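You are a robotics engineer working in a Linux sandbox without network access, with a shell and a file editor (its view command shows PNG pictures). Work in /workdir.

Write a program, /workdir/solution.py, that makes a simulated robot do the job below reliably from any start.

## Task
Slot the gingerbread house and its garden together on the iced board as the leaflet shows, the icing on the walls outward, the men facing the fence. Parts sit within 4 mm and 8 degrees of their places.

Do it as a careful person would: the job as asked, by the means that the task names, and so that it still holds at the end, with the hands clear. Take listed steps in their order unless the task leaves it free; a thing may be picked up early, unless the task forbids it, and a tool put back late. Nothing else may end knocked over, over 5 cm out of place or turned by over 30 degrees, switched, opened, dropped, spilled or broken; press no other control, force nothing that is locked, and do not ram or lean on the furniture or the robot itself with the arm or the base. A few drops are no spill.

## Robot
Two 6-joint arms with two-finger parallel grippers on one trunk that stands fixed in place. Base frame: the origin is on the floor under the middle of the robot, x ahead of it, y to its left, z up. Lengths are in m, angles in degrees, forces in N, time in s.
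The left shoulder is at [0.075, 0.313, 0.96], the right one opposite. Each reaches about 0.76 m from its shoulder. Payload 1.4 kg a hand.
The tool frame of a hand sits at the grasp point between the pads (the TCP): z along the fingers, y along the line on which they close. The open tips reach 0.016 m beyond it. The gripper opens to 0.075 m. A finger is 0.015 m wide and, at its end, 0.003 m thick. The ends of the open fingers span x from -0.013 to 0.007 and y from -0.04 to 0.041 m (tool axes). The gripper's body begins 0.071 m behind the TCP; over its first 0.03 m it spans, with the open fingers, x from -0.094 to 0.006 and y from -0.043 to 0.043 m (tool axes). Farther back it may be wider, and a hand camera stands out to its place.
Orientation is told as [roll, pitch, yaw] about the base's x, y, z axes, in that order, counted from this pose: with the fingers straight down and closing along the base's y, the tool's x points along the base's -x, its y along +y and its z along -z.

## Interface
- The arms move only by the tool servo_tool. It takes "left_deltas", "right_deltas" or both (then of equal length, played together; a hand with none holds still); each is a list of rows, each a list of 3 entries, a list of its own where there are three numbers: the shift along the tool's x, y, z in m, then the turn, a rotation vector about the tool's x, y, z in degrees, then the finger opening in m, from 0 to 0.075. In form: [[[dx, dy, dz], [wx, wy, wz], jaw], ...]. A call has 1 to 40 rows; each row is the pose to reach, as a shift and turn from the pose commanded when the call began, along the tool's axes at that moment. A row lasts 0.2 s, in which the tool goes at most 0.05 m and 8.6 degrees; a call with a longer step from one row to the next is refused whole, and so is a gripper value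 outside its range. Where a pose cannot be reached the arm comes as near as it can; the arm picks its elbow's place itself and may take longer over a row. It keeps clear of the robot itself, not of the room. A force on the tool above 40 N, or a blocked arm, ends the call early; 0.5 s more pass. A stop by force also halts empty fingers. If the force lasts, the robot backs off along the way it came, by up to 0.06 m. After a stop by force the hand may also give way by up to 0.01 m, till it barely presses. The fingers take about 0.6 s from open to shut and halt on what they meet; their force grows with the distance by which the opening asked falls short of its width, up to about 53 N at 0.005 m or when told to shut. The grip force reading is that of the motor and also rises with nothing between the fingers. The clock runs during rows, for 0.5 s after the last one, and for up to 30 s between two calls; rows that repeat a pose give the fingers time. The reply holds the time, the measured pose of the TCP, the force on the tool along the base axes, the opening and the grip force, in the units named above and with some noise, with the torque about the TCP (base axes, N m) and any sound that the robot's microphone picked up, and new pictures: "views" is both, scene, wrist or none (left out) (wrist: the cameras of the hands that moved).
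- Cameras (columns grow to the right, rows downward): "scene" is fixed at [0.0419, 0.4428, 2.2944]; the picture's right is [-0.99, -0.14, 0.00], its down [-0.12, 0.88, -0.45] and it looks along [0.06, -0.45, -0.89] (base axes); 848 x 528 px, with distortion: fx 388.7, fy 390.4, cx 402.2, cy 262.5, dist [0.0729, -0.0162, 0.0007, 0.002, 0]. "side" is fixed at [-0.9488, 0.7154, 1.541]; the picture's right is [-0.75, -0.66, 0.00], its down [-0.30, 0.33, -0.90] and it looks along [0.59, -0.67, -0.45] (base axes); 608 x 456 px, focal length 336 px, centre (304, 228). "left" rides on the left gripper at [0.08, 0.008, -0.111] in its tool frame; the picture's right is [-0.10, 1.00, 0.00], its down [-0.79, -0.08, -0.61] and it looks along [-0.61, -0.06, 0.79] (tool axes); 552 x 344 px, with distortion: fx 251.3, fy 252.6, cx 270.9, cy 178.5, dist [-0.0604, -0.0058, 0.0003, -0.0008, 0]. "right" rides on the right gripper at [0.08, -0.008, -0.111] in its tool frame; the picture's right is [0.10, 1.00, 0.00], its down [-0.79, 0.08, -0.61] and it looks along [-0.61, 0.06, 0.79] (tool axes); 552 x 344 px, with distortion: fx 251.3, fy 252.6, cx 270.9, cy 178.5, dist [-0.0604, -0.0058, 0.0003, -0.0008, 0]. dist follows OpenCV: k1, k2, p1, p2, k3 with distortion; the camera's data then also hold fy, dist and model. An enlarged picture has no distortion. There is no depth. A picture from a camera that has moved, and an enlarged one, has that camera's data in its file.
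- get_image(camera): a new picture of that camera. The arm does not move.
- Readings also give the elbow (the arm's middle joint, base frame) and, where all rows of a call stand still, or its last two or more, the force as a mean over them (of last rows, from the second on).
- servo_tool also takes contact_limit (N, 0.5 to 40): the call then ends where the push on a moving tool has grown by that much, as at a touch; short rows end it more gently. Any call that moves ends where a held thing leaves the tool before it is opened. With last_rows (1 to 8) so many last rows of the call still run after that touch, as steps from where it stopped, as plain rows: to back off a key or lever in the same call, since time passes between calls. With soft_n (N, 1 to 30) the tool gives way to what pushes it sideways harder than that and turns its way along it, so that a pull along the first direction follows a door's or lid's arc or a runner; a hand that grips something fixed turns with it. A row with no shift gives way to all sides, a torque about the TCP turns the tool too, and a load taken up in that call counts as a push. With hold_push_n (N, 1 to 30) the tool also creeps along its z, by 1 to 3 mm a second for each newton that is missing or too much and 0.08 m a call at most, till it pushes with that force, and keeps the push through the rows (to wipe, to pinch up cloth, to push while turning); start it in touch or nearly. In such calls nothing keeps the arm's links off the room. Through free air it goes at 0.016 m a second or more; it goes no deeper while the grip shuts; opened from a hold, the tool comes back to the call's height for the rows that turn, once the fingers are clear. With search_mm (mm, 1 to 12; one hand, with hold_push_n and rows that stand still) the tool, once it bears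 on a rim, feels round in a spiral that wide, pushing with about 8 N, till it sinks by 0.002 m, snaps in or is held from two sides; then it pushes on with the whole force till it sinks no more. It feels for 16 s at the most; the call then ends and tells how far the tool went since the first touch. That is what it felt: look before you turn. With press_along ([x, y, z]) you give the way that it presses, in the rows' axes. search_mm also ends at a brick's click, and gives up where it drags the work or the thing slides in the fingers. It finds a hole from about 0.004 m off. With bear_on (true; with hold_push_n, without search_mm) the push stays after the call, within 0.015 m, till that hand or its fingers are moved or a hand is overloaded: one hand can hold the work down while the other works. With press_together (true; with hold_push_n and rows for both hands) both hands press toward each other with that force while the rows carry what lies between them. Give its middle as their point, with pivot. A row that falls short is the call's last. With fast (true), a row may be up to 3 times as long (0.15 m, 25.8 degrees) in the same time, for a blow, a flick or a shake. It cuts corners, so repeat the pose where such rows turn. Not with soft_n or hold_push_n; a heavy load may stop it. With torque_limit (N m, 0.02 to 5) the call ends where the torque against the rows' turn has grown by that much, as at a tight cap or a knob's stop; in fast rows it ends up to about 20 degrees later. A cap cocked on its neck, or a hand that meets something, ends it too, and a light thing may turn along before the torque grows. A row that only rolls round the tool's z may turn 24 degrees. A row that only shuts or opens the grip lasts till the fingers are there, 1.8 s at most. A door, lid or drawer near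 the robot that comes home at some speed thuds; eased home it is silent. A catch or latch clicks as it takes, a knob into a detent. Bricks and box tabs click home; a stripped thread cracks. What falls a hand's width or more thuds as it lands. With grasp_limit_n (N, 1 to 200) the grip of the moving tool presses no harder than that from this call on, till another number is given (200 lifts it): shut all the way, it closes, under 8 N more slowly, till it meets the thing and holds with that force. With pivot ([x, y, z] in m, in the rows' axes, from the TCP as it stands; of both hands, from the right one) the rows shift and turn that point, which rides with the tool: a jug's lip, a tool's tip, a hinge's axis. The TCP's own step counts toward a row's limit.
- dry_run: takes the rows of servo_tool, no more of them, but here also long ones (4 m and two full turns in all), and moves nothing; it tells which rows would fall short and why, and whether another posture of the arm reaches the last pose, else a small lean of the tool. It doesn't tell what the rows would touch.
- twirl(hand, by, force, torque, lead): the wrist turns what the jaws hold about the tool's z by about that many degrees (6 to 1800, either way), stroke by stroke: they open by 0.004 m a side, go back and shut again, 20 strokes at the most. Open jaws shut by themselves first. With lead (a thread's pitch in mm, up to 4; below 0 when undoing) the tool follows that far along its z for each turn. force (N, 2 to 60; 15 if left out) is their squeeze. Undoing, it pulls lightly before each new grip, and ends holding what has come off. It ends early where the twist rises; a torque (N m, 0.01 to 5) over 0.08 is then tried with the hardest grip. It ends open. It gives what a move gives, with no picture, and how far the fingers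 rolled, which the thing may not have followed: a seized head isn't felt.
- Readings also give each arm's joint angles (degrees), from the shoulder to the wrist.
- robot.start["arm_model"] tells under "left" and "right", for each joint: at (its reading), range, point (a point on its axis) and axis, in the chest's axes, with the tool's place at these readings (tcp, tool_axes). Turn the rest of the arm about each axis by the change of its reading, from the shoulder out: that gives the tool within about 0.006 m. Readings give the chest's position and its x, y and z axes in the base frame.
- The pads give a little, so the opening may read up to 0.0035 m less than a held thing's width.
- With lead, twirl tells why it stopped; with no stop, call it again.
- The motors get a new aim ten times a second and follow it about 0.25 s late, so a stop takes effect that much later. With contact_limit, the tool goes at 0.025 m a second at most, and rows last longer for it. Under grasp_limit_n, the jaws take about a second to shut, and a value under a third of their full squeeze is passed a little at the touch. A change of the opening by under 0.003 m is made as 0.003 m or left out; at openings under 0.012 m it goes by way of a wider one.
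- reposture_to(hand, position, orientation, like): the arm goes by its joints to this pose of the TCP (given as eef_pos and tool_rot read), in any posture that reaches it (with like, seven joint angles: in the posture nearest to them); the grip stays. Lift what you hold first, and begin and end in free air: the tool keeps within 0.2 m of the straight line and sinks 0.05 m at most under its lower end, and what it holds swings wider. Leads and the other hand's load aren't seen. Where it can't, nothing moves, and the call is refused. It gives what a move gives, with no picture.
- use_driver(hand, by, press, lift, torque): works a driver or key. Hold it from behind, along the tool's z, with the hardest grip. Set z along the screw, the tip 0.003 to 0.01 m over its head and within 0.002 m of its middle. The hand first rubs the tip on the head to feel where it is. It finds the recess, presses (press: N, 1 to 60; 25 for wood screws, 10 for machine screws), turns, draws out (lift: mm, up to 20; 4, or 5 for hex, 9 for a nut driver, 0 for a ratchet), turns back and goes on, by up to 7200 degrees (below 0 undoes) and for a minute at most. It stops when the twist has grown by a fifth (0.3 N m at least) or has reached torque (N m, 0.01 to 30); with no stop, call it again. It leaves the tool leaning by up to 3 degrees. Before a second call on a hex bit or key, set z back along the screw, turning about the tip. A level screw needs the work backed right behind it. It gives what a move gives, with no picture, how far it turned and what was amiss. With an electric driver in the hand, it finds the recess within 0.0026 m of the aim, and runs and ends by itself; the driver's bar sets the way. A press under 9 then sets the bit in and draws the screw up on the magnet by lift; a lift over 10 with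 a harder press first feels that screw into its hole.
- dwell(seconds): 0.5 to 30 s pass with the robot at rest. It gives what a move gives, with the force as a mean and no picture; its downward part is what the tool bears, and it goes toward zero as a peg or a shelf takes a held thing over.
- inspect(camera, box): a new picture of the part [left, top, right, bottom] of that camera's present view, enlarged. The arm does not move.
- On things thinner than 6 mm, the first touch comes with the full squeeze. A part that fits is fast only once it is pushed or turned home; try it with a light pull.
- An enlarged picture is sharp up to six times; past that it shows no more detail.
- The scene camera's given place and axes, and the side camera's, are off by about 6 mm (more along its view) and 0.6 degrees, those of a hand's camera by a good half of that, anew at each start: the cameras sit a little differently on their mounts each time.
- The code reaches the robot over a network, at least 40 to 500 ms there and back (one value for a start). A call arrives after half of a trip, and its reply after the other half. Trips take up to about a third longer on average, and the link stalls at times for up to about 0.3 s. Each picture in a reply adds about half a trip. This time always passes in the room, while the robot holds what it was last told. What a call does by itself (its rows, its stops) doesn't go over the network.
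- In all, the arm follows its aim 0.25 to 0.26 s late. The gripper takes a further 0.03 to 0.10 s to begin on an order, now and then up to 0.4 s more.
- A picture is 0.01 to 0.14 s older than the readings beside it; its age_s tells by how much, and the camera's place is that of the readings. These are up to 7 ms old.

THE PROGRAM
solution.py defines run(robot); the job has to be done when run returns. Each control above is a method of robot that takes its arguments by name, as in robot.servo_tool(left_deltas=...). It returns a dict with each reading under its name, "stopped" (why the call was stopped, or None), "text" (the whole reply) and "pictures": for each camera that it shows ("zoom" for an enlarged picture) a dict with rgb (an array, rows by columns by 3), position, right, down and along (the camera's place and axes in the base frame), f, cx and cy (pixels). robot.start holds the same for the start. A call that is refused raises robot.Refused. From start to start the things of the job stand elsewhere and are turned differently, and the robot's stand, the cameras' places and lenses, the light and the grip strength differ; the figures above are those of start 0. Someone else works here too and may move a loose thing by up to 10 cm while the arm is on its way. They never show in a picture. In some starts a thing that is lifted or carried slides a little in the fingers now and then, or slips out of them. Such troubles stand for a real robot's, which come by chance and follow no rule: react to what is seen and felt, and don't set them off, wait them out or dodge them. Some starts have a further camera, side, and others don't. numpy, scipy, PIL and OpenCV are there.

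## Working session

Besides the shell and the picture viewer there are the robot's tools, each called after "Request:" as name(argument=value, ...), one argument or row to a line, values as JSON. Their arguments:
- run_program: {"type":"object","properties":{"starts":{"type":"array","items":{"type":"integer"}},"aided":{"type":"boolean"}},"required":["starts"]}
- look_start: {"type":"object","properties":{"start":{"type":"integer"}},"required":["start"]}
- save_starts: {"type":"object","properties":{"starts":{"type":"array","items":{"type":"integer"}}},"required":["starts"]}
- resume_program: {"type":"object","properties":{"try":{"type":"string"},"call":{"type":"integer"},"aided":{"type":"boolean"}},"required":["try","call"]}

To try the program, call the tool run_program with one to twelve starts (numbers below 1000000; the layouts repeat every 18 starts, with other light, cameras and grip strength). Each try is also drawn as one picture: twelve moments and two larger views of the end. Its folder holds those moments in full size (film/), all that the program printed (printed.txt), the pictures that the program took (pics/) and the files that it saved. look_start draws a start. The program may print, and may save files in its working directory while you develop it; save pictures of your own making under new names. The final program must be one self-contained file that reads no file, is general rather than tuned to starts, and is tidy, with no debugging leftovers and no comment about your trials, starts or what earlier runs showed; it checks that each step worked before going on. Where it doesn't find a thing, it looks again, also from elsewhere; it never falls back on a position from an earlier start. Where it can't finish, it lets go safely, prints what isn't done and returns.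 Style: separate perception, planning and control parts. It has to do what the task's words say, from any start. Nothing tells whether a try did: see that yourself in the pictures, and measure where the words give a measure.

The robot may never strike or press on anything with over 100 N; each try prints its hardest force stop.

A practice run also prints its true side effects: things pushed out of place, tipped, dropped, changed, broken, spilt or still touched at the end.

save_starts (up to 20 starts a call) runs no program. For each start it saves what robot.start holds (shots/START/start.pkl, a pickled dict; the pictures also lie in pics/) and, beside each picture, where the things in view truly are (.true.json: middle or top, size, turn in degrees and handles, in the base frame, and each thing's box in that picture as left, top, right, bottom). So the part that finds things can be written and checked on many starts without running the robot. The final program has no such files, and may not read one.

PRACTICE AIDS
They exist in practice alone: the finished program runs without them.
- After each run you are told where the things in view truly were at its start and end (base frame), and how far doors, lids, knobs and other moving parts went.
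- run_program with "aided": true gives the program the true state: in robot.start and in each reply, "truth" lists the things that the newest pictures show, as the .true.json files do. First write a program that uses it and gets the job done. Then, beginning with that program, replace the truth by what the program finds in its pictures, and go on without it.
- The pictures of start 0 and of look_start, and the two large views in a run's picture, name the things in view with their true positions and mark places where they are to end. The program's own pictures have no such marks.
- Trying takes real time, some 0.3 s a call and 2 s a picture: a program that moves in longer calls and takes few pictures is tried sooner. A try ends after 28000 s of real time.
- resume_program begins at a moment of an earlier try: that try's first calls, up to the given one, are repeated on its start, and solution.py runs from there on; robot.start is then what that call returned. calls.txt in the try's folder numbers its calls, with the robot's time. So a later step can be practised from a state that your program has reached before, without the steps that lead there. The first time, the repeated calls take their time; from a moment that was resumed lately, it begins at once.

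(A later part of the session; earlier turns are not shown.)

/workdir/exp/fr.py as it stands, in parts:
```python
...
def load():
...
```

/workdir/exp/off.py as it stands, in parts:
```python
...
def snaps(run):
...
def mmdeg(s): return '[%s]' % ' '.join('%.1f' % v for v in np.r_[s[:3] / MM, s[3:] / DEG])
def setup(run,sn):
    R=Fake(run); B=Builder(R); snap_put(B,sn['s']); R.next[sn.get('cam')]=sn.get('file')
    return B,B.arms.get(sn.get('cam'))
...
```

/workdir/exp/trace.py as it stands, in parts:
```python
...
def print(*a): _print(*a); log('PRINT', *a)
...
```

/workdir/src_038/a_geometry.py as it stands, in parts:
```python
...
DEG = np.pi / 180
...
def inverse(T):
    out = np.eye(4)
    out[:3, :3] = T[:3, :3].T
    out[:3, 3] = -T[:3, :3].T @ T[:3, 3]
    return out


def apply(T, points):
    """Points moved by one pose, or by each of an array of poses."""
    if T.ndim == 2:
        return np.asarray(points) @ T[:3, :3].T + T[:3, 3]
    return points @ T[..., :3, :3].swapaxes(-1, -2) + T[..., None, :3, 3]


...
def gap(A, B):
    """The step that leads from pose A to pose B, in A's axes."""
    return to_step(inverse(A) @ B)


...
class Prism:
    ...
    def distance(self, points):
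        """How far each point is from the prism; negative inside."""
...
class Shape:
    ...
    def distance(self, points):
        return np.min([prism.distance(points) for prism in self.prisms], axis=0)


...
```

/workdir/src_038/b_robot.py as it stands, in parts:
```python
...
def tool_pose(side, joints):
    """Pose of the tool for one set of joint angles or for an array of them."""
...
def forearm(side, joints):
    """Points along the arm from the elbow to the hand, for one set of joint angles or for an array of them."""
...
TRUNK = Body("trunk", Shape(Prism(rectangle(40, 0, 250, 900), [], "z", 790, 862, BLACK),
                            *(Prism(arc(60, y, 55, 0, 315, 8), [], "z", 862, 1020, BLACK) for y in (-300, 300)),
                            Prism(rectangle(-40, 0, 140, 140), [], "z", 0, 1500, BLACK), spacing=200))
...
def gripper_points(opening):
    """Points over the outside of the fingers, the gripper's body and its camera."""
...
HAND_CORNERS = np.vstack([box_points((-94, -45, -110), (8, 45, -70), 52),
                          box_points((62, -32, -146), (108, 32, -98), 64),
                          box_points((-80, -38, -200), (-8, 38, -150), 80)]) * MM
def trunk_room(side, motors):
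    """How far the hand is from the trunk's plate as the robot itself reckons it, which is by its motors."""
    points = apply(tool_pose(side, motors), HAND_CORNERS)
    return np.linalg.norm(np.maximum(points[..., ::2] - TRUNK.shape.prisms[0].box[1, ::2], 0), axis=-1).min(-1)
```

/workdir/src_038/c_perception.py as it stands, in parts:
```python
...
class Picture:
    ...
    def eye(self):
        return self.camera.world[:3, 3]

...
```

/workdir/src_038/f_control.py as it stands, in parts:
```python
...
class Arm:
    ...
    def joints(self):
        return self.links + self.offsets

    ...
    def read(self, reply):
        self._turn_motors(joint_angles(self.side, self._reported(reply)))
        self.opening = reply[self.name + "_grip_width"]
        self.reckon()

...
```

```bash
cd /workdir && grep -n -i "stick" runs/038_start506/log.txt | cut -c1-170 | head -60
```

```text
29:   88  > find ridge stick
32:   91    refit_loose right ridge stick True 0.70,0.70,0.60,0.52,0.19,0.68,0.54,0.48,0.54,0.32,0.78,0.78,0.87,0.87,0.87,0.87 mid [214.4 -63.1 751.1] yaw 51 up [ -0.   0
33:   91   find_loose right ridge stick True  0.214 -0.063 50.7 z0.751 #12 (4.0s)
36:  102   refit_loose right ridge stick True 0.87,0.86 mid [213.1 -64.5 750.8] yaw 51 up [  0.   0. 100.] #13 
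37:  102  find ridge stick done (5.3s)
49:  126   > grasp ridge stick
50:  126    > grasp ridge stick
53:  139     refit_loose right ridge stick True 0.92,0.91 mid [212.6 -61.9 748.9] yaw 50 up [ -0.   0. 100.] #14 
54:  143   PRINT ridge stick: the fingers have met something
55:  144   > find ridge stick
58:  148     refit_loose right ridge stick True 0.82,0.80,0.83,0.65,0.48,0.94,0.92,0.93,0.93,0.94,0.93 mid [211.4 -65.5 748.6] yaw -130 up [ -0.  -0. 100.] #15 (0.9s)
59:  148    find_loose right ridge stick True  0.211 -0.066 -129.6 z0.749 #16 (2.7s)
62:  155    refit_loose right ridge stick True 0.81,0.81 mid [210.9 -66.2 749.3] yaw -129 up [  0.  -0. 100.] #17 
63:  155   find ridge stick done (4.1s)
64:  155   > grasp ridge stick
65:  155    > grasp ridge stick
68:  165     refit_loose right ridge stick True 0.88,0.88 mid [212.9 -62.2 749. ] yaw -130 up [  0.  -0. 100.] #18 
69:  169   PRINT ridge stick: the fingers have met something
70:  170   > find ridge stick
73:  175     refit_loose right ridge stick True 0.89,0.89,0.91,0.69,0.21,0.95,0.94,0.96,0.96,0.99,0.97 mid [213.6 -62.9 748.6] yaw -130 up [  0.   0. 100.] #19 (0.7s)
74:  175    find_loose right ridge stick True  0.214 -0.063 -129.6 z0.749 #20 (2.5s)
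77:  181    refit_loose right ridge stick True 0.85,0.85 mid [212.  -66.1 748.8] yaw -129 up [  0.   0. 100.] #21 
78:  181   find ridge stick done (4.0s)
79:  181   > grasp ridge stick
80:  181    > grasp ridge stick
83:  193     refit_loose right ridge stick True 0.85,0.85 mid [213.  -62.4 748.7] yaw -130 up [  0.  -0. 100.] #22 
84:  197   PRINT ridge stick: the fingers have met something
372:  696  > advance ridge stick
373:  696   > find ridge stick
376:  704     refit_loose right ridge stick True 0.75,0.75,0.66,0.68,0.08,0.72,0.72,0.63,0.66,0.45,0.89,0.89,0.93,0.93,0.87,0.86 mid [213.6 -63.  747.3] yaw -129 up [  0.
377:  704    find_loose right ridge stick True  0.214 -0.063 -129.3 z0.747 #66 (3.7s)
380:  711    refit_loose right ridge stick True 0.81,0.85 mid [211.  -66.2 747.7] yaw -129 up [  0.   0. 100.] #67 
381:  711   find ridge stick done (5.2s)
382:  711   > carry ridge stick board
383:  711    > grasp ridge stick
384:  711     > grasp ridge stick
387:  724      refit_loose left ridge stick True 0.80,0.80 mid [211.1 -60.6 747.4] yaw -130 up [  0.   0. 100.] #68 
393:  748     align left right ridge stick board True 0.72 hold [0.8 0.2 -2.2 -0.1 1.0 0.0] [0.7 0.5 -0.2 0.1 -0.2 0.2] [1.7 -0.8 0.4 -0.4 0.1 0.1] #69 #70 
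408:  764   carry ridge stick board done (5.3s)
412:  764   examine right ridge stick 0.59 [-0.5 0.1 -0.6 0.0 0.0 0.1] sits #73 
415:  772   examine right ridge stick 0.91 [-0.2 0.9 1.9 0.0 0.1 0.1] sits #74 
416:  772  advance ridge stick checked (12.0s)
689: 1264   examine left ridge stick 0.95 [-1.3 -0.3 0.3 0.0 -0.0 0.2] sits #112 
```

View /workdir/v/a.png

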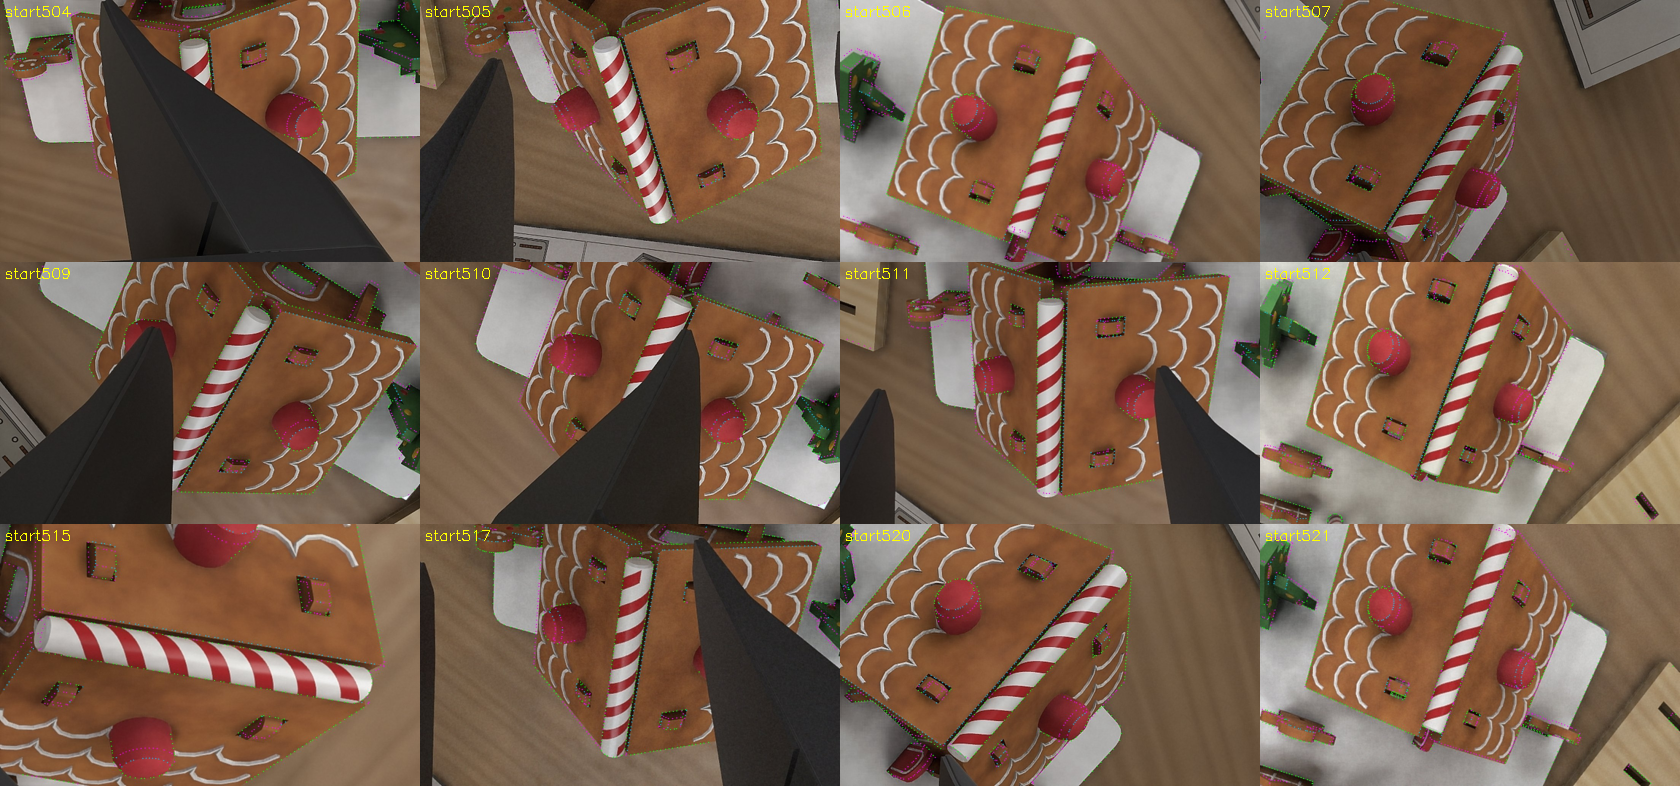

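```bash
cd /workdir && sed -n 45,100p runs/038_start506/log.txt | cut -c1-200; sed -n 380,395p runs/038_start506/log.txt | cut -c1-200; grep -n "def reach_in" -A32 src/f_control.py
```

```text
  126   track right right rack True 0.68,0.94 0.446 -0.328 -78.9 res [-0.3 -0.1 -1.1 -0.3 0.4 -0.1] 
  126  slide right rack 0.446 -0.328 -78.9 (0.7s)
  126  > slide board
  126    from 0.402 0.042 -84.2 to [368.    6.9]
  126   > grasp ridge stick
  126    > grasp ridge stick
  126      grip right std score 12.4 lean 30 open 36 ()
  139     track right board True 0.91 0.402 0.042 -84.3 res [1.1 0.3 -1.1 -0.1 0.3 -0.0] 
  139     refit_loose right ridge stick True 0.92,0.91 mid [212.6 -61.9 748.9] yaw 50 up [ -0.   0. 100.] #14 
  143   PRINT ridge stick: the fingers have met something
  144   > find ridge stick
  144    choose_view right  
  148    track right board True 0.90 0.402 0.042 -84.3 res [0.6 -0.3 -1.4 0.1 0.1 0.0] 
  148     refit_loose right ridge stick True 0.82,0.80,0.83,0.65,0.48,0.94,0.92,0.93,0.93,0.94,0.93 mid [211.4 -65.5 748.6] yaw -130 up [ -0.  -0. 100.] #15 (0.9s)
  148    find_loose right ridge stick True  0.211 -0.066 -129.6 z0.749 #16 (2.7s)
  148    choose_view right  
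  155    track right board True 0.98 0.402 0.042 -84.3 res [-0.0 1.2 -0.0 -0.1 -0.2 0.0] 
  155    refit_loose right ridge stick True 0.81,0.81 mid [210.9 -66.2 749.3] yaw -129 up [  0.  -0. 100.] #17 
  155   find ridge stick done (4.1s)
  155   > grasp ridge stick
  155    > grasp ridge stick
  155      grip right std score 12.4 lean 30 open 36 ()
  165     track right board True 0.90 0.402 0.042 -84.3 res [0.4 -0.6 0.6 -0.1 -0.1 0.1] 
  165     refit_loose right ridge stick True 0.88,0.88 mid [212.9 -62.2 749. ] yaw -130 up [  0.  -0. 100.] #18 
  169   PRINT ridge stick: the fingers have met something
  170   > find ridge stick
  170    choose_view right  
  175    track right board True 0.90 0.402 0.042 -84.3 res [-1.2 -0.7 0.4 0.1 -0.2 -0.1] 
  175     refit_loose right ridge stick True 0.89,0.89,0.91,0.69,0.21,0.95,0.94,0.96,0.96,0.99,0.97 mid [213.6 -62.9 748.6] yaw -130 up [  0.   0. 100.] #19 (0.7s)
  175    find_loose right ridge stick True  0.214 -0.063 -129.6 z0.749 #20 (2.5s)
  175    choose_view right  
  181    track right board True 0.95 0.402 0.042 -84.3 res [0.0 -0.2 0.1 0.2 -0.1 -0.0] 
  181    refit_loose right ridge stick True 0.85,0.85 mid [212.  -66.1 748.8] yaw -129 up [  0.   0. 100.] #21 
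  181   find ridge stick done (4.0s)
  181   > grasp ridge stick
  181    > grasp ridge stick
  181      grip right std score 12.4 lean 30 open 36 ()
  193     track right board True 0.90 0.402 0.042 -84.3 res [-0.1 -0.6 0.7 0.0 -0.1 0.1] 
  193     refit_loose right ridge stick True 0.85,0.85 mid [213.  -62.4 748.7] yaw -130 up [  0.  -0. 100.] #22 
  197   PRINT ridge stick: the fingers have met something
  198   choose_handle board left [-40.  40.   7.] lean 0 n 7 
  208   track left board True 0.99 0.402 0.042 -84.4 res [0.1 0.1 0.3 0.2 0.6 0.1] 
  216    set_jaw  64.2 
  220   shut  64.0 
  234   set_jaw  69.1 
  236   track left board True 0.98 0.365 0.002 -71.3 res [-0.1 0.0 0.8 -0.0 0.6 0.0] 
  236  slide board 0.365 0.002 -71.3 (28.8s)
  236  > advance door gable
  236   > carry door gable board
  236    > grasp door gable
  236     > grasp door gable
  236       grip left std score 14.4 lean 0 open 31 ()
  240      track left left rack True 0.95 0.456 0.382 -89.6 res [0.3 -1.6 -0.5 0.2 0.0 0.1] 
  240      refit_seated left door gable True 0.91 [0.1 0.0 -0.0 0.0 0.1 -0.0]  
  249       set_jaw  5.7 
  252      shut  5.5 
  711    refit_loose right ridge stick True 0.81,0.85 mid [211.  -66.2 747.7] yaw -129 up [  0.   0. 100.] #67 
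  711   find ridge stick done (5.2s)
  711   > carry ridge stick board
  711    > grasp ridge stick
  711     > grasp ridge stick
  711       grip left std score -15.0 lean 20 open 36 ()
  724      track left board True 0.93 0.363 0.004 -71.1 res [-2.0 1.2 -0.8 0.4 -0.1 0.2] 
  724      refit_loose left ridge stick True 0.80,0.80 mid [211.1 -60.6 747.4] yaw -130 up [  0.   0. 100.] #68 
  733       set_jaw  11.7 
  736      shut  11.2 
  743     choose_view right  
  748      track right board True 0.90 0.363 0.004 -71.1 res [1.0 0.2 -1.1 0.3 0.3 0.1] 
  748      track left board True 0.85 0.363 0.004 -71.1 res [-0.7 -0.1 0.5 0.2 -0.3 0.0] 
  748     align left right ridge stick board True 0.72 hold [0.8 0.2 -2.2 -0.1 1.0 0.0] [0.7 0.5 -0.2 0.1 -0.2 0.2] [1.7 -0.8 0.4 -0.4 0.1 0.1] #69 #70 
  748    > work_home 
  750     line  [-0.4 0.3 25.7 0.0 -0.1 0.0] 
212:    def reach_in(self, target, clear, play, dip=0.0):
213-        """Come in on a pose from where it is clear, with the finger tips within `play` of their way."""
214-        tips, way = np.array([[0, 0, 0.01]]), unit(clear)
215-        self.line(shifted(target, clear), free=True)
216-        self.settle(shifted(target, clear), tips, play)
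217-        self.way_out = shifted(target, clear)
218-        for goal in (shifted(target, clear / 2), target):
219-            self.line(goal, pace=0.007)
220-            if (self.tool.world - goal)[:3, 3] @ way > 0.005:
221-                raise Setback("the fingers have met something")
222-        self.settle(shifted(target, -dip * way), tips, 0.0018 - dip / 2)
223-
224-    def back_out(self):
225-        """Leave a tight place by the way that was kept for it."""
226-        if self.way_out is not None:
227-            way_out, self.way_out = self.way_out, None
228-            self.line(way_out, pace=0.007)
229-
230-    def rest(self):
231-        """Stand still, pushing on nothing."""
232-        self.read(self._send([self.motors - SAG]))
233-
234-    def set_jaw(self, opening):
235-        self.rest()
236-        self.jaw, self.squeeze = float(min(opening, WIDE_OPEN)), TOUCH_FORCE
237-        for _ in range(5):
238-            before = self.opening
239-            self.read(self._send([self.told[self]]))
240-            if abs(self.opening - opening) < 0.002 or abs(self.opening - before) < 0.0005:
241-                break
242-
243-
244-class Seating:
```

```bash
cd /workdir && ls runs/038_start506 | head -20 | tr '\n' ' '; awk '$0 ~ /^ *[0-9]+/' runs/038_start506/calls.txt | sed -n 60,80p | cut -c1-260; cat exp/miss.py | head -30; grep -n "TRUNK" src/*.py
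```

```text
calls.txt film film.png joints.pkl log.txt o_001_find.jpg o_002_find.jpg o_003_find.jpg o_004_find.jpg o_005_refit.jpg o_005_refit_z.jpg o_006_loose.jpg o_007_refit.jpg o_007_refit_z.jpg o_008_refit.jpg o_008_refit_z.jpg o_009_loose.jpg o_010_refit.jpg o_010_refit_z.jpg o_011_refit.jpg 60 140.7 s servo_tool
61 141.8 s servo_tool
62 143.0 s servo_tool
63 144.2 s servo_tool
64 148.4 s servo_tool
65 148.5 s get_image
66 150.4 s inspect
67 150.7 s inspect
68 151.1 s inspect
69 154.7 s servo_tool
70 154.8 s get_image
71 154.9 s inspect
72 165.0 s servo_tool
73 165.0 s get_image
74 165.2 s inspect
75 166.7 s servo_tool
76 167.8 s servo_tool
77 169.0 s servo_tool
78 170.2 s servo_tool
79 174.6 s servo_tool
80 174.7 s get_image
import sys,pickle; sys.path.insert(0,'.')
from lib import *
J=pickle.load(open('runs/%s/joints.pkl'%sys.argv[1],'rb'))
for t0,t1 in zip(sys.argv[2::2],sys.argv[3::2]):
  for j in J:
    if float(t0)<=j['t']<=float(t1):
        s=SIDES[j['h']]; A,B,C=tool_pose(s,np.array([j['m0'],j['m'],j['m']-j['miss']]))
        print('%.0f %s n%d moved %s miss %s'%(j['t'],j['h'][0],j['n'],np.round((B-A)[:3,3]*1e3,1),np.round((B-C)[:3,3]*1e3,1)))
  print()
src/b_robot.py:108:TRUNK = Body("trunk", Shape(Prism(rectangle(40, 0, 250, 900), [], "z", 790, 862, BLACK),
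src/b_robot.py:145:    return np.linalg.norm(np.maximum(points[..., ::2] - TRUNK.shape.prisms[0].box[1, ::2], 0), axis=-1).min(-1)
src/e_planning.py:10:BERTHS = {GRIPPER: 0.04, TRUNK.shape: 0.012}
src/e_planning.py:54:        for body in [*world.scene(), world.cradle, TRUNK, *more]:
```

```bash
cd /workdir && python exp/miss.py 038_start506 139 145 165 171 724 734; sed -n 100,145p src/b_robot.py; sed -n 75,211p src/f_control.py; python - <<'E'
import pickle,numpy as np
J=pickle.load(open('runs/038_start506/joints.pkl','rb'))
for j in J:
    if 139<=j['t']<=145: print({k:(np.degrees(v).round(1) if k in('m','miss') else v) for k,v in j.items() if k not in('m0',)})
E
```

```text
139 r n25 moved [-115.1  286.9  -41.1] miss [-0.3  2.5 -1.4]
141 r n2 moved [  1.2  -0.2 -20.1] miss [-1.5 -0.7  1.3]
142 r n2 moved [ 1.7  1.  -9.4] miss [-0.2  0.7  0.4]
143 r n2 moved [-0.2 -0.1 -0.7] miss [-0.3  0.6  8.2]
144 r n2 moved [0.5 0.2 9.3] miss [ 0.2  1.1 -0.5]

165 r n15 moved [-57.5  -1.9 -80.7] miss [ 1.   1.3 -0.6]
167 r n2 moved [ -0.5   4.3 -18.1] miss [-0.4 -0.8  1.3]
168 r n2 moved [-0.7 -1.4 -9.1] miss [-1.3 -1.5  0.8]
169 r n2 moved [ 0.1 -0.2 -0.6] miss [-1.3 -1.8  8.5]
170 r n2 moved [ 1.2  1.7 10. ] miss [0.  0.  0.6]

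726 l n2 moved [ -0.1   3.7 -16.8] miss [-1.8  2.4 -2.1]
727 l n2 moved [ 2.1 -2.8 -6.2] miss [ 0. -0.  0.]
728 l n2 moved [-0.1 -1.3 -7.1] miss [-0.1 -1.2  1.4]
729 l n1 moved [-0.5  0.1 -0.1] miss [-0.1 -1.2  1.3]



FINGERS = {side: finger_shape(side) for side in (-1, 1)}
FINGER_HULL = [(-9, FINGER_END), (-94, -64)]
GRIPPER = Shape(Prism([(FINGER_FRONT, -66), (FINGER_FRONT, FINGER_END), *FINGER_BACK], [], "y", -11, 11, BLACK),
                Prism([(8, -50), (8, -110), (-8, -110), (-8, -280), (-80, -280), (-80, -110), (-94, -110), (-94, -60),
                       (-60, -50)], [], "y", -45, 45, BLACK),
                Prism(rectangle(85, -122, 46, 48), [], "y", -32, 32, BLACK), spacing=10)
TRUNK = Body("trunk", Shape(Prism(rectangle(40, 0, 250, 900), [], "z", 790, 862, BLACK),
                            *(Prism(arc(60, y, 55, 0, 315, 8), [], "z", 862, 1020, BLACK) for y in (-300, 300)),
                            Prism(rectangle(-40, 0, 140, 140), [], "z", 0, 1500, BLACK), spacing=200))


def box_points(low, high, spacing):
    axes = [np.linspace(a, b, int(np.ceil((b - a) / spacing)) + 1) for a, b in zip(low, high)]
    grid = np.stack(np.meshgrid(*axes), -1).reshape(-1, 3)
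    return grid[((grid == low) | (grid == high)).any(1)]


@functools.lru_cache
def gripper_points(opening):
    """Points over the outside of the fingers, the gripper's body and its camera."""
    parts = [box_points((-94, -45, -110), (8, 45, -70), 15), box_points((-80, -38, -200), (-8, 38, -110), 24),
             box_points((62, -32, -146), (108, 32, -98), 12)]
    for z in (16, 12, 8, 4, 0, -5, -10, -16, -22, -29, -36, -44, -52, -60):
        thick, back = (np.interp(-z, [-p[1] for p in line], [p[0] for p in line])
                       for line in (FINGER_THICKNESS, FINGER_HULL))
        ring = box_points((back, 0, z), (FINGER_FRONT + 1, thick, z), 6 if z > -20 else 10) + [0, opening / MM / 2, 0]
        parts += [ring, ring * [1, -1, 1]]
    return np.vstack(parts) * MM


@functools.lru_cache
def gripper_tree(opening):
    return KDTree(gripper_points(opening))


HAND_CORNERS = np.vstack([box_points((-94, -45, -110), (8, 45, -70), 52),
                          box_points((62, -32, -146), (108, 32, -98), 64),
                          box_points((-80, -38, -200), (-8, 38, -150), 80)]) * MM


def trunk_room(side, motors):
    """How far the hand is from the trunk's plate as the robot itself reckons it, which is by its motors."""
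    points = apply(tool_pose(side, motors), HAND_CORNERS)
    return np.linalg.norm(np.maximum(points[..., ::2] - TRUNK.shape.prisms[0].box[1, ::2], 0), axis=-1).min(-1)

    def read(self, reply):
        self._turn_motors(joint_angles(self.side, self._reported(reply)))
        self.opening = reply[self.name + "_grip_width"]
        self.reckon()

    def reckon(self):
        """Set the tool's pose from the joints and from what the last picture showed."""
        self.tool.local = tool_pose(self.side, self.joints) @ self.residual

    def correct(self, T):
        """A picture shows that the tool is at this pose."""
        self.residual = inverse(tool_pose(self.side, self.joints)) @ T
        self.reckon()

    def solve(self, T):
        """Joint angles for one pose of the tool or for an array of them."""
        return joint_angles(self.side, T @ inverse(self.residual))

    def margin(self, joints):
        """Degrees by which the joints keep off their stops, or as much as the hand's room from the trunk is worth."""
        motors = joints - self.offsets
        return np.min([joint_margin(motors), joint_margin(joints) + 3, trunk_room(self.side, motors) * 650 - 4], axis=0)

    def within_range(self, joints):
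        return np.clip(joints, *(JOINT_RANGE + [3 * DEG, -3 * DEG] + self.offsets[:, None]).T)

    def _take_command(self):
        """Rows count from the commanded pose, so make that known: command the pose at which the arm is."""
        self.told[self] = self.motors - SAG
        T = tool_pose(self.side, self.told[self])
        angles = Rotation.from_matrix((T @ FINGERS_DOWN)[:3, :3]).as_euler("xyz", degrees=True)
        try:
            self.read(self.robot.reposture_to(hand=self.name, position=T[:3, 3].tolist(), orientation=angles.tolist()))
        except self.robot.Refused:
            pass

    def _send(self, commands):
        """Play joint commands, a row each, or more rows where a step is too long for one."""
        if self not in self.told:
            self._take_command()
        rows = [self.told[self]]
        for command in np.clip(commands, *(JOINT_RANGE + [0.5 * DEG, -0.5 * DEG]).T):
            step = gap(*tool_pose(self.side, np.array([rows[-1], command])))
            count = 1 + int(max(np.linalg.norm(step[:3]) / 0.044, np.linalg.norm(step[3:]) / (7.6 * DEG)))
            rows += list(np.linspace(rows[-1], command, count + 1)[1:])
        for first in range(1, len(rows), 40):
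            origin, *poses = tool_pose(self.side, np.array(rows[first - 1:first + 40]))
            deltas = [[step[:3].tolist(), (step[3:] / DEG).tolist(), self.jaw]
                      for step in (gap(origin, T) for T in poses)]
            try:
                reply = self.robot.servo_tool(**{self.name + "_deltas": deltas}, views="none",
                                              grasp_limit_n=self.squeeze)
            except self.robot.Refused as refusal:
                self.told.clear()
                raise Setback(f"the {self.name} arm refused ({refusal})") from None
            if reply["stopped"] or "short" in reply["text"]:
                self.told.clear()
                self.read(reply)
                raise Setback(f"the {self.name} arm stopped ({reply['stopped'] or 'it fell short'})")
        self.told[self] = rows[-1]
        return reply

    def follow(self, path, free=False):
        """Pass through joint angles, a row each. `free` tells that nothing is touched on the way."""
        way, last, motors, commands = np.zeros(6), self.joints, [], []
        for joints in path:
            way = np.clip(way + (joints - last) / (0.1 * DEG), -1, 1)
            motors.append(joints - self.offsets + BACKLASH * way + self.play * (1 - np.abs(way)))
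            commands.append(motors[-1] + self.friction.lag(joints, way))
            last = joints
        reply = self._send(commands + commands[-1:])
        for passed in motors[:-2]:
            self._turn_motors(passed)
        self.read(reply)
        if free:
            self.friction.learn(way, motors[-1] - self.motors)

    def line(self, goal, pace=0.012, free=False):
        """Go straight to a goal, `pace` metres in a row."""
        start = self.tool.world
        step = gap(start, goal)
        count = 1 + int(max(np.linalg.norm(step[:3]), np.linalg.norm(step[3:]) * 0.12) / pace)
        poses = np.array([start @ from_step(step * k / count) for k in range(1, count + 1)])
        self.follow(self.within_range(self.solve(poses)), free)

    def settle(self, goal, points, tolerance):
        """In free air, bring points that ride on the tool to their places at `goal`."""
        for _ in range(2):
            if np.linalg.norm(apply(goal, points) - apply(self.tool.world, points), axis=1).max() > tolerance:
                self.line(goal, free=True)

    def push(self, point, steps):
        """Pass through (pose, force, rows): at each pose, press on with the force at a point that rides on the tool."""
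        path = [self.joints]
        for T, force, rows in steps:
            joints, local = self.solve(T), force @ T[:3, :3]
            bend = np.r_[local, np.cross(point, local)] @ jacobian(self.side, joints) / STIFFNESS
            path += list(np.linspace(path[-1], joints + bend, rows + 1)[1:])
        self.follow(self.within_range(np.array(path[1:])))

    def drag(self, poses):
        """Take something that slides on the table through poses of the tool, pulling harder where it trails."""
        pull, limit = np.zeros(3), np.array([18, 18, 2.5])
        for number, T in enumerate([*poses, *[poses[-1]] * 5]):
            goal = self.solve(T)
            slopes = (np.kron(np.eye(2), T[:3, :3]) @ jacobian(self.side, goal))[[0, 1, 5]]
            self.follow(np.linspace(self.joints, goal, 5)[1:] + pull @ slopes / STIFFNESS)
            behind = slopes @ (goal - self.joints)
            if (np.abs(behind) > [0.06, 0.06, 30 * DEG]).any():
                raise Setback("it does not slide")
            if number >= len(poses) - 1 and (np.abs(behind) < [0.005, 0.005, 2 * DEG]).all():
                break
            pull = np.clip(pull + 0.9 * np.linalg.solve(slopes / STIFFNESS @ slopes.T, behind), -limit, limit)

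    def shut(self, width, squeeze):
        """Shut the fingers softly on something of this width, and only then squeeze it, step by step."""
        self.set_jaw(0)
        if not self.grips(width):
            raise Setback(f"the fingers shut to {self.opening / MM:.0f} mm instead of {width / MM:.0f}")
        for self.squeeze in np.linspace(TOUCH_FORCE, squeeze, 4)[1:].tolist():
            self.read(self._send([self.told[self]]))

    def grips(self, width):
        return -0.0045 < self.opening - width < 0.002

    def take(self, part, grip, firmly=True):
        """Shut the fingers on a part that they have come to in a grip, or just cage it. It rides on the tool now."""
        target = part.world @ grip.pose
        if firmly:
            self.shut(grip.pinch.width, grip.pinch.squeeze)
        else:
            self.set_jaw(CAGE)
        off = gap(target, self.tool.world) * [1, 0, 1, 0, 1, 0]
        self.load, self.pinch, self.hold.local = part, grip.pinch, np.eye(4)
        part.parent, part.local, part.seat = self.hold, inverse(grip.pose @ from_step(off)), None

{'t': 139.0, 'h': 'right', 'm': array([54.6, 52.6, 83.9, 73.3, 86.5,  2.3]), 'c': array([0.95456404, 0.93899959, 1.44951815, 1.29601989, 1.50183978,
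       0.03223625]), 'free': True, 'want': array([ 1.27831693,  0.65724864, -0.66580471,  0.51356772, -0.03168117,
       -0.99764646]), 'miss': array([ 0.2,  0.1, -0.1, -0.4, -0.3, -0.2]), 'n': 25, 'load': False, 'lag': array([[-2.77484355e-04, -1.19785233e-03],
       [-2.72991879e-04,  7.51084144e-04],
       [-6.76778261e-05, -2.54185523e-03],
       [ 1.60069812e-03,  5.71009348e-04],
       [ 2.59443960e-05,  4.20849224e-04],
       [-1.75182223e-04, -6.98442185e-04]])}
{'t': 140.7, 'h': 'right', 'm': array([54.1, 55.9, 83.1, 71.4, 86.3,  3.2]), 'c': array([0.9365276 , 1.00197943, 1.43168434, 1.23253735, 1.49537854,
       0.06558983]), 'free': True, 'want': array([-0.00444698,  0.06106737, -0.01620808, -0.03525259, -0.00216585,
        0.01076826]), 'miss': array([ 0.1, -0.2,  0.2,  0.2, -0. ,  0.1]), 'n': 2, 'load': False, 'lag': array([[-4.83124092e-04, -9.92212593e-04],
       [-5.18451980e-05,  9.72230825e-04],
       [-5.31665496e-04, -2.07786756e-03],
       [ 1.30160829e-03,  8.70099179e-04],
       [ 7.97466096e-05,  3.67047010e-04],
       [-2.93794020e-04, -8.17053982e-04]])}
{'t': 141.8, 'h': 'right', 'm': array([54.1, 57.4, 82.6, 70.2, 86.5,  3.1]), 'c': array([0.93611805, 1.02253119, 1.4308262 , 1.21192012, 1.51278586,
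       0.04380986]), 'free': False, 'want': array([-0.00217512,  0.02295257, -0.00370152, -0.02399503,  0.00064164,
       -0.00125939]), 'miss': array([ 0.1,  0.1, -0.3,  0.3, -0. ,  0.1]), 'n': 2, 'load': False, 'lag': array([[-4.83124092e-04, -9.92212593e-04],
       [-5.18451980e-05,  9.72230825e-04],
       [-5.31665496e-04, -2.07786756e-03],
       [ 1.30160829e-03,  8.70099179e-04],
       [ 7.97466096e-05,  3.67047010e-04],
       [-2.93794020e-04, -8.17053982e-04]])}
{'t': 143.0, 'h': 'right', 'm': array([54.1, 57.5, 82.6, 70.2, 86.5,  3.1]), 'c': array([0.93681298, 1.04319457, 1.45804144, 1.19250857, 1.5147652 ,
       0.04327696]), 'free': False, 'want': array([-0.00153081,  0.0184735 ,  0.00389426, -0.02384654,  0.00064079,
       -0.00125789]), 'miss': array([ 0.1, -0.9, -0.3,  1.4, -0. ,  0.1]), 'n': 2, 'load': False, 'lag': array([[-4.83124092e-04, -9.92212593e-04],
       [-5.18451980e-05,  9.72230825e-04],
       [-5.31665496e-04, -2.07786756e-03],
       [ 1.30160829e-03,  8.70099179e-04],
       [ 7.97466096e-05,  3.67047010e-04],
       [-2.93794020e-04, -8.17053982e-04]])}
{'t': 144.2, 'h': 'right', 'm': array([54.1, 55.9, 83.1, 70.9, 86.5,  3.1]), 'c': array([0.93682502, 0.94961938, 1.45906376, 1.25540057, 1.51464892,
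       0.04328991]), 'free': False, 'want': array([-0.00153427, -0.02473398,  0.00587566,  0.01564605,  0.0006425 ,
       -0.0012609 ]), 'miss': array([ 0.1, -0.1,  0.1, -0.4, -0. ,  0.1]), 'n': 2, 'load': False, 'lag': array([[-4.83124092e-04, -9.92212593e-04],
       [-5.18451980e-05,  9.72230825e-04],
       [-5.31665496e-04, -2.07786756e-03],
       [ 1.30160829e-03,  8.70099179e-04],
       [ 7.97466096e-05,  3.67047010e-04],
       [-2.93794020e-04, -8.17053982e-04]])}
```

```bash
cd /workdir && python sh.py 038_start506 14 18 22 68; python - <<'E'
from lib import *
m=np.radians([54.1,57.5,82.6,70.2,86.5,3.1]); T=tool_pose(-1,m); print(T)
for nm,p in (('camera',[0.085,0,-0.122]),('body back',[-0.094,0,-0.08]),('wrist',[-0.044,0,-0.2]),('tip',[0,0,0.016])): print(nm,apply(T,np.array([p]))[0])
print(trunk_room(-1,m)); P=apply(T,HAND_CORNERS); print(P[P[:,0].argsort()[:4]]); print(forearm(-1,m))
E
grep -n "def forearm" -A12 src/b_robot.py
```

```text
[[-0.5483 -0.7619 -0.3447  0.2181]
 [-0.6654  0.6472 -0.3721 -0.0603]
 [ 0.5066  0.0253 -0.8618  0.7675]
 [ 0.      0.      0.      1.    ]]
camera [ 0.2135 -0.0714  0.9157]
body back [0.2972 0.0321 0.7888]
wrist [0.3112 0.0434 0.9175]
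tip [ 0.2126 -0.0662  0.7537]
0.03608356163524344
[[ 0.1683 -0.0749  0.9074]
 [ 0.1848 -0.0571  0.9488]
 [ 0.1935 -0.0443  0.8841]
 [ 0.2035 -0.0104  0.833 ]]
[[ 0.2023 -0.1034  1.1018]
 [ 0.2261 -0.0705  1.072 ]
 [ 0.2499 -0.0376  1.0421]
 [ 0.2738 -0.0047  1.0122]
 [ 0.2976  0.0282  0.9823]
 [ 0.3214  0.0611  0.9524]
 [ 0.2995  0.0309  0.8885]]
46:def forearm(side, joints):
47-    """Points along the arm from the elbow to the hand, for one set of joint angles or for an array of them."""
48-    turn, shoulder, elbow, pitch = (np.asarray(joints)[..., k, None] for k in range(4))
49-    out, fore, lean = arm_plane(-side * turn[..., 0])[0], shoulder + elbow - FOREARM_BEND, shoulder + elbow + pitch
50-    at_shoulder = ARM_BASE * [1, side, 1] + SHOULDER_OUT * out
51-    at_elbow = at_shoulder + UPPER_ARM * (np.sin(shoulder) * out + np.cos(shoulder) * UP)
52-    at_wrist = at_elbow + FOREARM * (np.sin(fore) * out + np.cos(fore) * UP)
53-    at_hand = at_wrist + WRIST * (np.sin(lean) * out + np.cos(lean) * UP)
54-    return np.concatenate([np.linspace(at_elbow, at_wrist, 6, axis=-2), at_hand[..., None, :]], -2)
55-
56-
57-def joint_angles(side, T):
58-    """Joint angles for one pose of the tool or for an array of them. Out of reach, the arm is straight."""
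```

View /workdir/v/a.png

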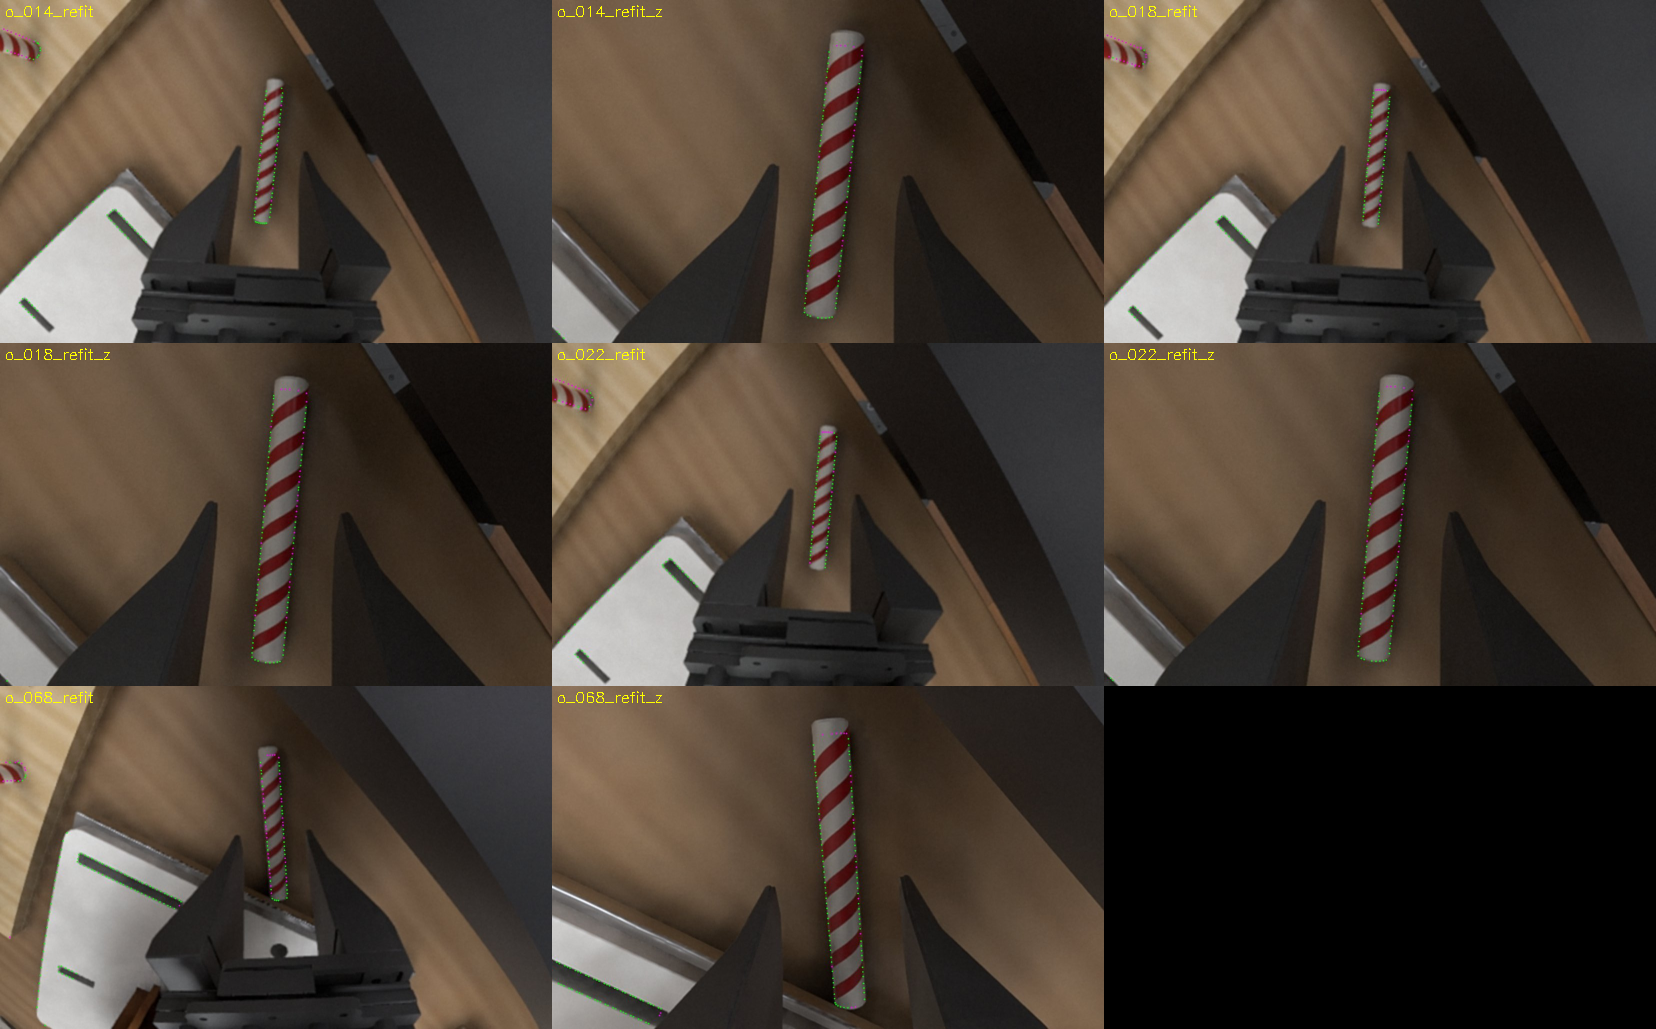

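```bash
cd /workdir && cat exp/snap.py | head -40; cat exp/off.py | head -30; sed -n 78,100p src/b_robot.py; sed -n 120,180p src/b_kit.py
```

```text
# ---------- development snapshots ----------
def snap_objects(B):
    W = B.world; A = list(B.arms.values())
    return [W, W.estimator, *W.slabs, *W.parts, *A, *(x for a in A for x in (a.tool, a.camera, a.hold))]
SNAP_KEYS = 'front back unseen state covariance local parent found checked lost_at seat lay_at offsets residual play lag motors command jaw squeeze load way_out opening hand'.split()
def snap_take(B):
    O = snap_objects(B); ids = {id(o): i for i, o in enumerate(O)}
    enc = lambda v: ('ref', ids[id(v)]) if id(v) in ids else ('arr', v.tolist()) if isinstance(v, np.ndarray) else ('val', v if v is None or isinstance(v, (str, bool)) else float(v))
    return dict(o=[{k: enc(v) for k, v in vars(o).items() if k in SNAP_KEYS} for o in O], bal=[b.tolist() for b in B.eyes.balance.values()])
def snap_put(B, s):
    O = snap_objects(B)
    for o, d in zip(O, s['o']):
        for k, (t, v) in d.items(): k == 'fitted' or setattr(o, k, O[v] if t == 'ref' else np.array(v) if t == 'arr' else v)
    for a, b in zip(B.arms.values(), s['bal']): B.eyes.balance[a] = np.array(b)
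"offline perception harness: replays stored pictures with the world state at that moment"
import sys,os,time; sys.path.insert(0,'/workdir')
exec(open('/workdir/lib.py').read()); exec(open('/workdir/exp/snap.py').read())
class Fake:
    Refused=Exception
    def __init__(s,run): s.run=run; s.start=pickle.load(open('/workdir/shots/0/start.pkl','rb')); s.next={}
    def get_image(s,camera): return dict(pictures={camera:loadpic(s.next[camera])})
    def inspect(s,camera,box):
        d=loadpic(s.next[camera]); l,t,r,b=box; k=552/(r-l); f=d['f']*k; cx=(d['cx']-l)*k; cy=(d['cy']-t)*k
        K=np.array([[d['f'],0,d['cx']-.5],[0,d.get('fy',d['f']),d['cy']-.5],[0,0,1]]); K2=np.array([[f,0,cx-.5],[0,f,cy-.5],[0,0,1]])
        m=cv2.initUndistortRectifyMap(K,np.array(d['dist']),None,K2,(552,int((b-t)*k)),cv2.CV_32FC1)
        return dict(pictures=dict(zoom=dict(rgb=cv2.remap(d['rgb'],*m,cv2.INTER_CUBIC),f=f,cx=cx,cy=cy)))
def snaps(run):
    out=[]
    with open(run+'/snaps.pkl','rb') as f:
        while True:
            try: out.append(pickle.load(f))
            except EOFError: break
    files=sorted((f[:-4] for f in glob.glob(run+'/pics/*.png') if '/000_' not in f),key=lambda f:int(os.path.basename(f).split('_')[0]))
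    for s,f in zip([s for s in out if s['tag']=='pic'],files): s['file']=f
    return out
def mmdeg(s): return '[%s]' % ' '.join('%.1f' % v for v in np.r_[s[:3] / MM, s[3:] / DEG])
def setup(run,sn):
    R=Fake(run); B=Builder(R); snap_put(B,sn['s']); R.next[sn.get('cam')]=sn.get('file')
    return B,B.arms.get(sn.get('cam'))
def main_slab(B,arm):
    pic=B.eyes.latest[arm]; c=arm.camera.world; p=c[:3,3]+c[:3,2]*(B.world.table-c[2,3])/min(c[2,2],-.3)
    if arm.load is None: return min(B.world.slabs,key=lambda s:np.linalg.norm(apply(s.world,s.shape.box.mean(0))-(p+arm.tool.world[:3,3])/2))
    return min(B.world.slabs,key=lambda s:np.linalg.norm(apply(s.world,s.shape.box.mean(0))-arm.tool.world[:3,3]))
def view(B,arm,k=2,pic=None,bodies=None):
    return np.minimum(stops, (joints[..., 2] - FOREARM_BEND) / 2 - 6 * DEG) / DEG


def jacobian(side, joints):
    """Shift and turn of the tool, in its own axes, for a unit turn of each joint."""
    here = tool_pose(side, joints)
    return np.array([gap(here, T) for T in tool_pose(side, joints + np.eye(6) * 1e-5)]).T / 1e-5


# A finger (mm, tool frame): the x of its flat front, its thickness by z, and the x of its back by z.
FINGER_FRONT, FINGER_END = 5.4, 13.7
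FINGER_THICKNESS = [(2.9, FINGER_END), (2.9, 12), (7.6, -14), (14.4, -30), (22.7, -50), (23.3, -58), (23.3, -66)]
FINGER_BACK = [(-6.6, FINGER_END), (-9.4, 10), (-18.1, 0), (-27.9, -15), (-37.4, -30), (-48.5, -45), (-72, -55),
               (-94, -66)]


def finger_shape(side):
    """The two faces of a finger that make its outline for the hand's camera, with its pad at y = 0."""
    front = [(0, -66), (0, FINGER_END), *((side * y, z) for y, z in FINGER_THICKNESS)]
    pad = [(FINGER_FRONT, -66), (FINGER_FRONT, FINGER_END), *FINGER_BACK]
    return Shape(Prism(front, [], "x", FINGER_FRONT - 0.2, FINGER_FRONT, BLACK),
                 Prism(pad, [], "y", min(0, side * 0.2), max(0, side * 0.2), BLACK))


EDGES_FIRST = [Slant((across, THICK / 2, 3.5, 8)) for across in (90, 270)]


class Pinch:
    """A way to hold a part (mm, degrees).

    spots: where (x, z) the fingers may take it; width and squeeze: what is then between them, and with what force.
    side: the roll and pitch from the part's z to the line along which the hand comes. headings, tilt: its turns
    about that line, and its greatest lean. spares: by how much more the fingers open, best first. They keep `room`
    from other things; below 0 they may graze what the part lies on. slip: how the part may shift in them.
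    tips: if given, their very ends take the spot, and reach so far past it; they feel `dip` farther for the floor.
    """

    def __init__(self, shape, spots, width=THICK, squeeze=18, side=(0, 0), headings=(0, 180), tilt=55,
                 spares=(24, 16, 9), room=1, slip=((5, 0.7, 5), (1, 6, 1.5)), tips=None, dip=0):
        self.width, self.squeeze, self.room, self.dip = width * MM, squeeze, room * MM, dip * MM
        self.openings, self.slip, self.thin = np.add(width, spares) * MM, spread(*slip), width == THICK
        frame, grips, costs = pose(roll=side[0] * DEG, pitch=side[1] * DEG), [], []
        self.way = frame[:3, 2]
        for x, z in spots:
            for heading in headings:
                for lean in range(-tilt, tilt + 1, 5):
                    spot = placed(x, 0, z) @ frame
                    grip = pose(yaw=heading * DEG) @ pose(pitch=lean * DEG) @ FINGERS_DOWN
                    if tips is not None:
                        grip, fingers = grip @ pose(z=-0.011), gripper_points(self.openings[-1])
                        grip[2, 3] -= apply(grip, fingers)[:, 2].min() + tips * MM
                        if shape.distance(apply(spot @ grip, fingers)).min() < 0:
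                            continue
                    grips.append(spot @ grip)
                    costs.append(0.12 * abs(lean) + 0.08 * max(abs(x) - abs(spots[0][0]), 0))
        self.grips, self.costs = np.array(grips), np.array(costs)
        self.clear = self.way * ((shape.points @ self.way).max() - (self.grips[:, :3, 3] @ self.way).min() + 0.022)


def by_edges(shape, width, *spots, across=0, spares=(16, 9), tips=5.5):
    """The pinches by which a part is picked up when it lies flat, on its front or on its back. They span much of it,
    as a narrow pinch would squash it out of shape."""
    slip = (4, 1.5, 4), (6, 8, 4)
    return [Pinch(shape, spots, width, 14, (roll, across), (90, 270), 40, spares, -3, slip, tips, 1.5)
            for roll in (90, -90)]


def by_faces(shape):
    """The pinches of a biscuit by its faces from all round it, beginning at its foot."""
    inside = box_points(*shape.box * [1, 0, 1], 1.5 * MM)
    inside, pinches = inside[shape.distance(inside) < -0.0033] / MM, []
    for pitch in (180, 135, -135, 90, -90, 45, -45):
        depth = inside @ pose(pitch=pitch * DEG)[:3, 2]
        rim = inside[depth > depth.max() - 1][:, ::2]
        shares = np.array([0.5, 0.15, 0.85] if np.ptp(rim, axis=0).max() > 16 else [0.5])
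        pinches.append(Pinch(shape, rim[(shares * len(rim)).astype(int)], side=(0, pitch), tilt=45))
    return pinches


class Kind:
    """How one kind of part is held and put in (mm, degrees).

    pinch: how it is held to put it in; edges: how it is picked up if it lies flat. turns, rolls: turns about its z
    and its x that leave it as it was. It comes down along its z: it is clear of everything `rise` above its place,
```

```bash
cd /workdir && cat > /tmp/g3.py <<'E'
exec(open('/workdir/exp/off.py').read())
run='runs/038_start506'; S=snaps(run)
print([(s['tag'],round(s.get('t',0))) for s in S if 120<s.get('t',0)<200])
sn=[s for s in S if s['tag']=='pic' and 143<s.get('t',0)<150][0]
B,arm=setup(run,sn); W=B.world; arm=B.arms['right']
m=np.radians([54.1,57.5,82.6,70.2,86.5,3.1])
print('offsets',arm.offsets/DEG, 'residual',mmdeg(gap(np.eye(4),arm.residual)),'table',W.table)
T=tool_pose(-1,m+arm.offsets); print(T)
pts=apply(T,gripper_points(0.036)); h=pts[:,2]-W.table
print('lowest',h.min(), gripper_points(0.036)[h.argmin()])
for b in [*W.slabs,TRUNK,W.cradle]:
    d=b.shape.distance(apply(inverse(b.world),pts)); print(b.name,d.min(),gripper_points(0.036)[d.argmin()],pts[d.argmin()])
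E
OMP_NUM_THREADS=1 timeout 200 python /tmp/g3.py
```

```text
[('pic', 126), ('pick', 126), ('pic', 139), ('pic', 139), ('pic', 148), ('pic', 148), ('pic', 148), ('pic', 148), ('pic', 155), ('pic', 155), ('pick', 155), ('pic', 165), ('pic', 165), ('pic', 175), ('pic', 175), ('pic', 175), ('pic', 175), ('pic', 181), ('pic', 181), ('pick', 181), ('pic', 193), ('pic', 193)]
offsets [ 1.0139 -0.2994 -0.1485 -0.1413  1.2436  1.1937] residual [1.1 0.3 -1.1 -0.1 0.3 -0.0] table 0.7425466149664478
[[-0.5559 -0.769  -0.3155  0.2173]
 [-0.6665  0.6392 -0.3837 -0.0572]
 [ 0.4968 -0.003  -0.8679  0.7684]
 [ 0.      0.      0.      1.    ]]
lowest 0.007427460691462384 [-0.009   0.0209  0.016 ]
board 0.00431913630367553 [-0.0721 -0.0382 -0.044 ] [ 0.3007 -0.0166  0.7709]
left rack 0.14939311449502893 [-0.094  0.045 -0.11 ] [0.2697 0.0765 0.817 ]
right rack 0.12042884463964107 [ 0.0064 -0.0209  0.016 ] [ 0.2248 -0.0809  0.7578]
trunk 0.032786481659074364 [ 0.062  0.032 -0.098] [ 0.1892 -0.0404  0.8841]
cradle 0.15992884463964108 [ 0.0064 -0.0209  0.016 ] [ 0.2248 -0.0809  0.7578]
```

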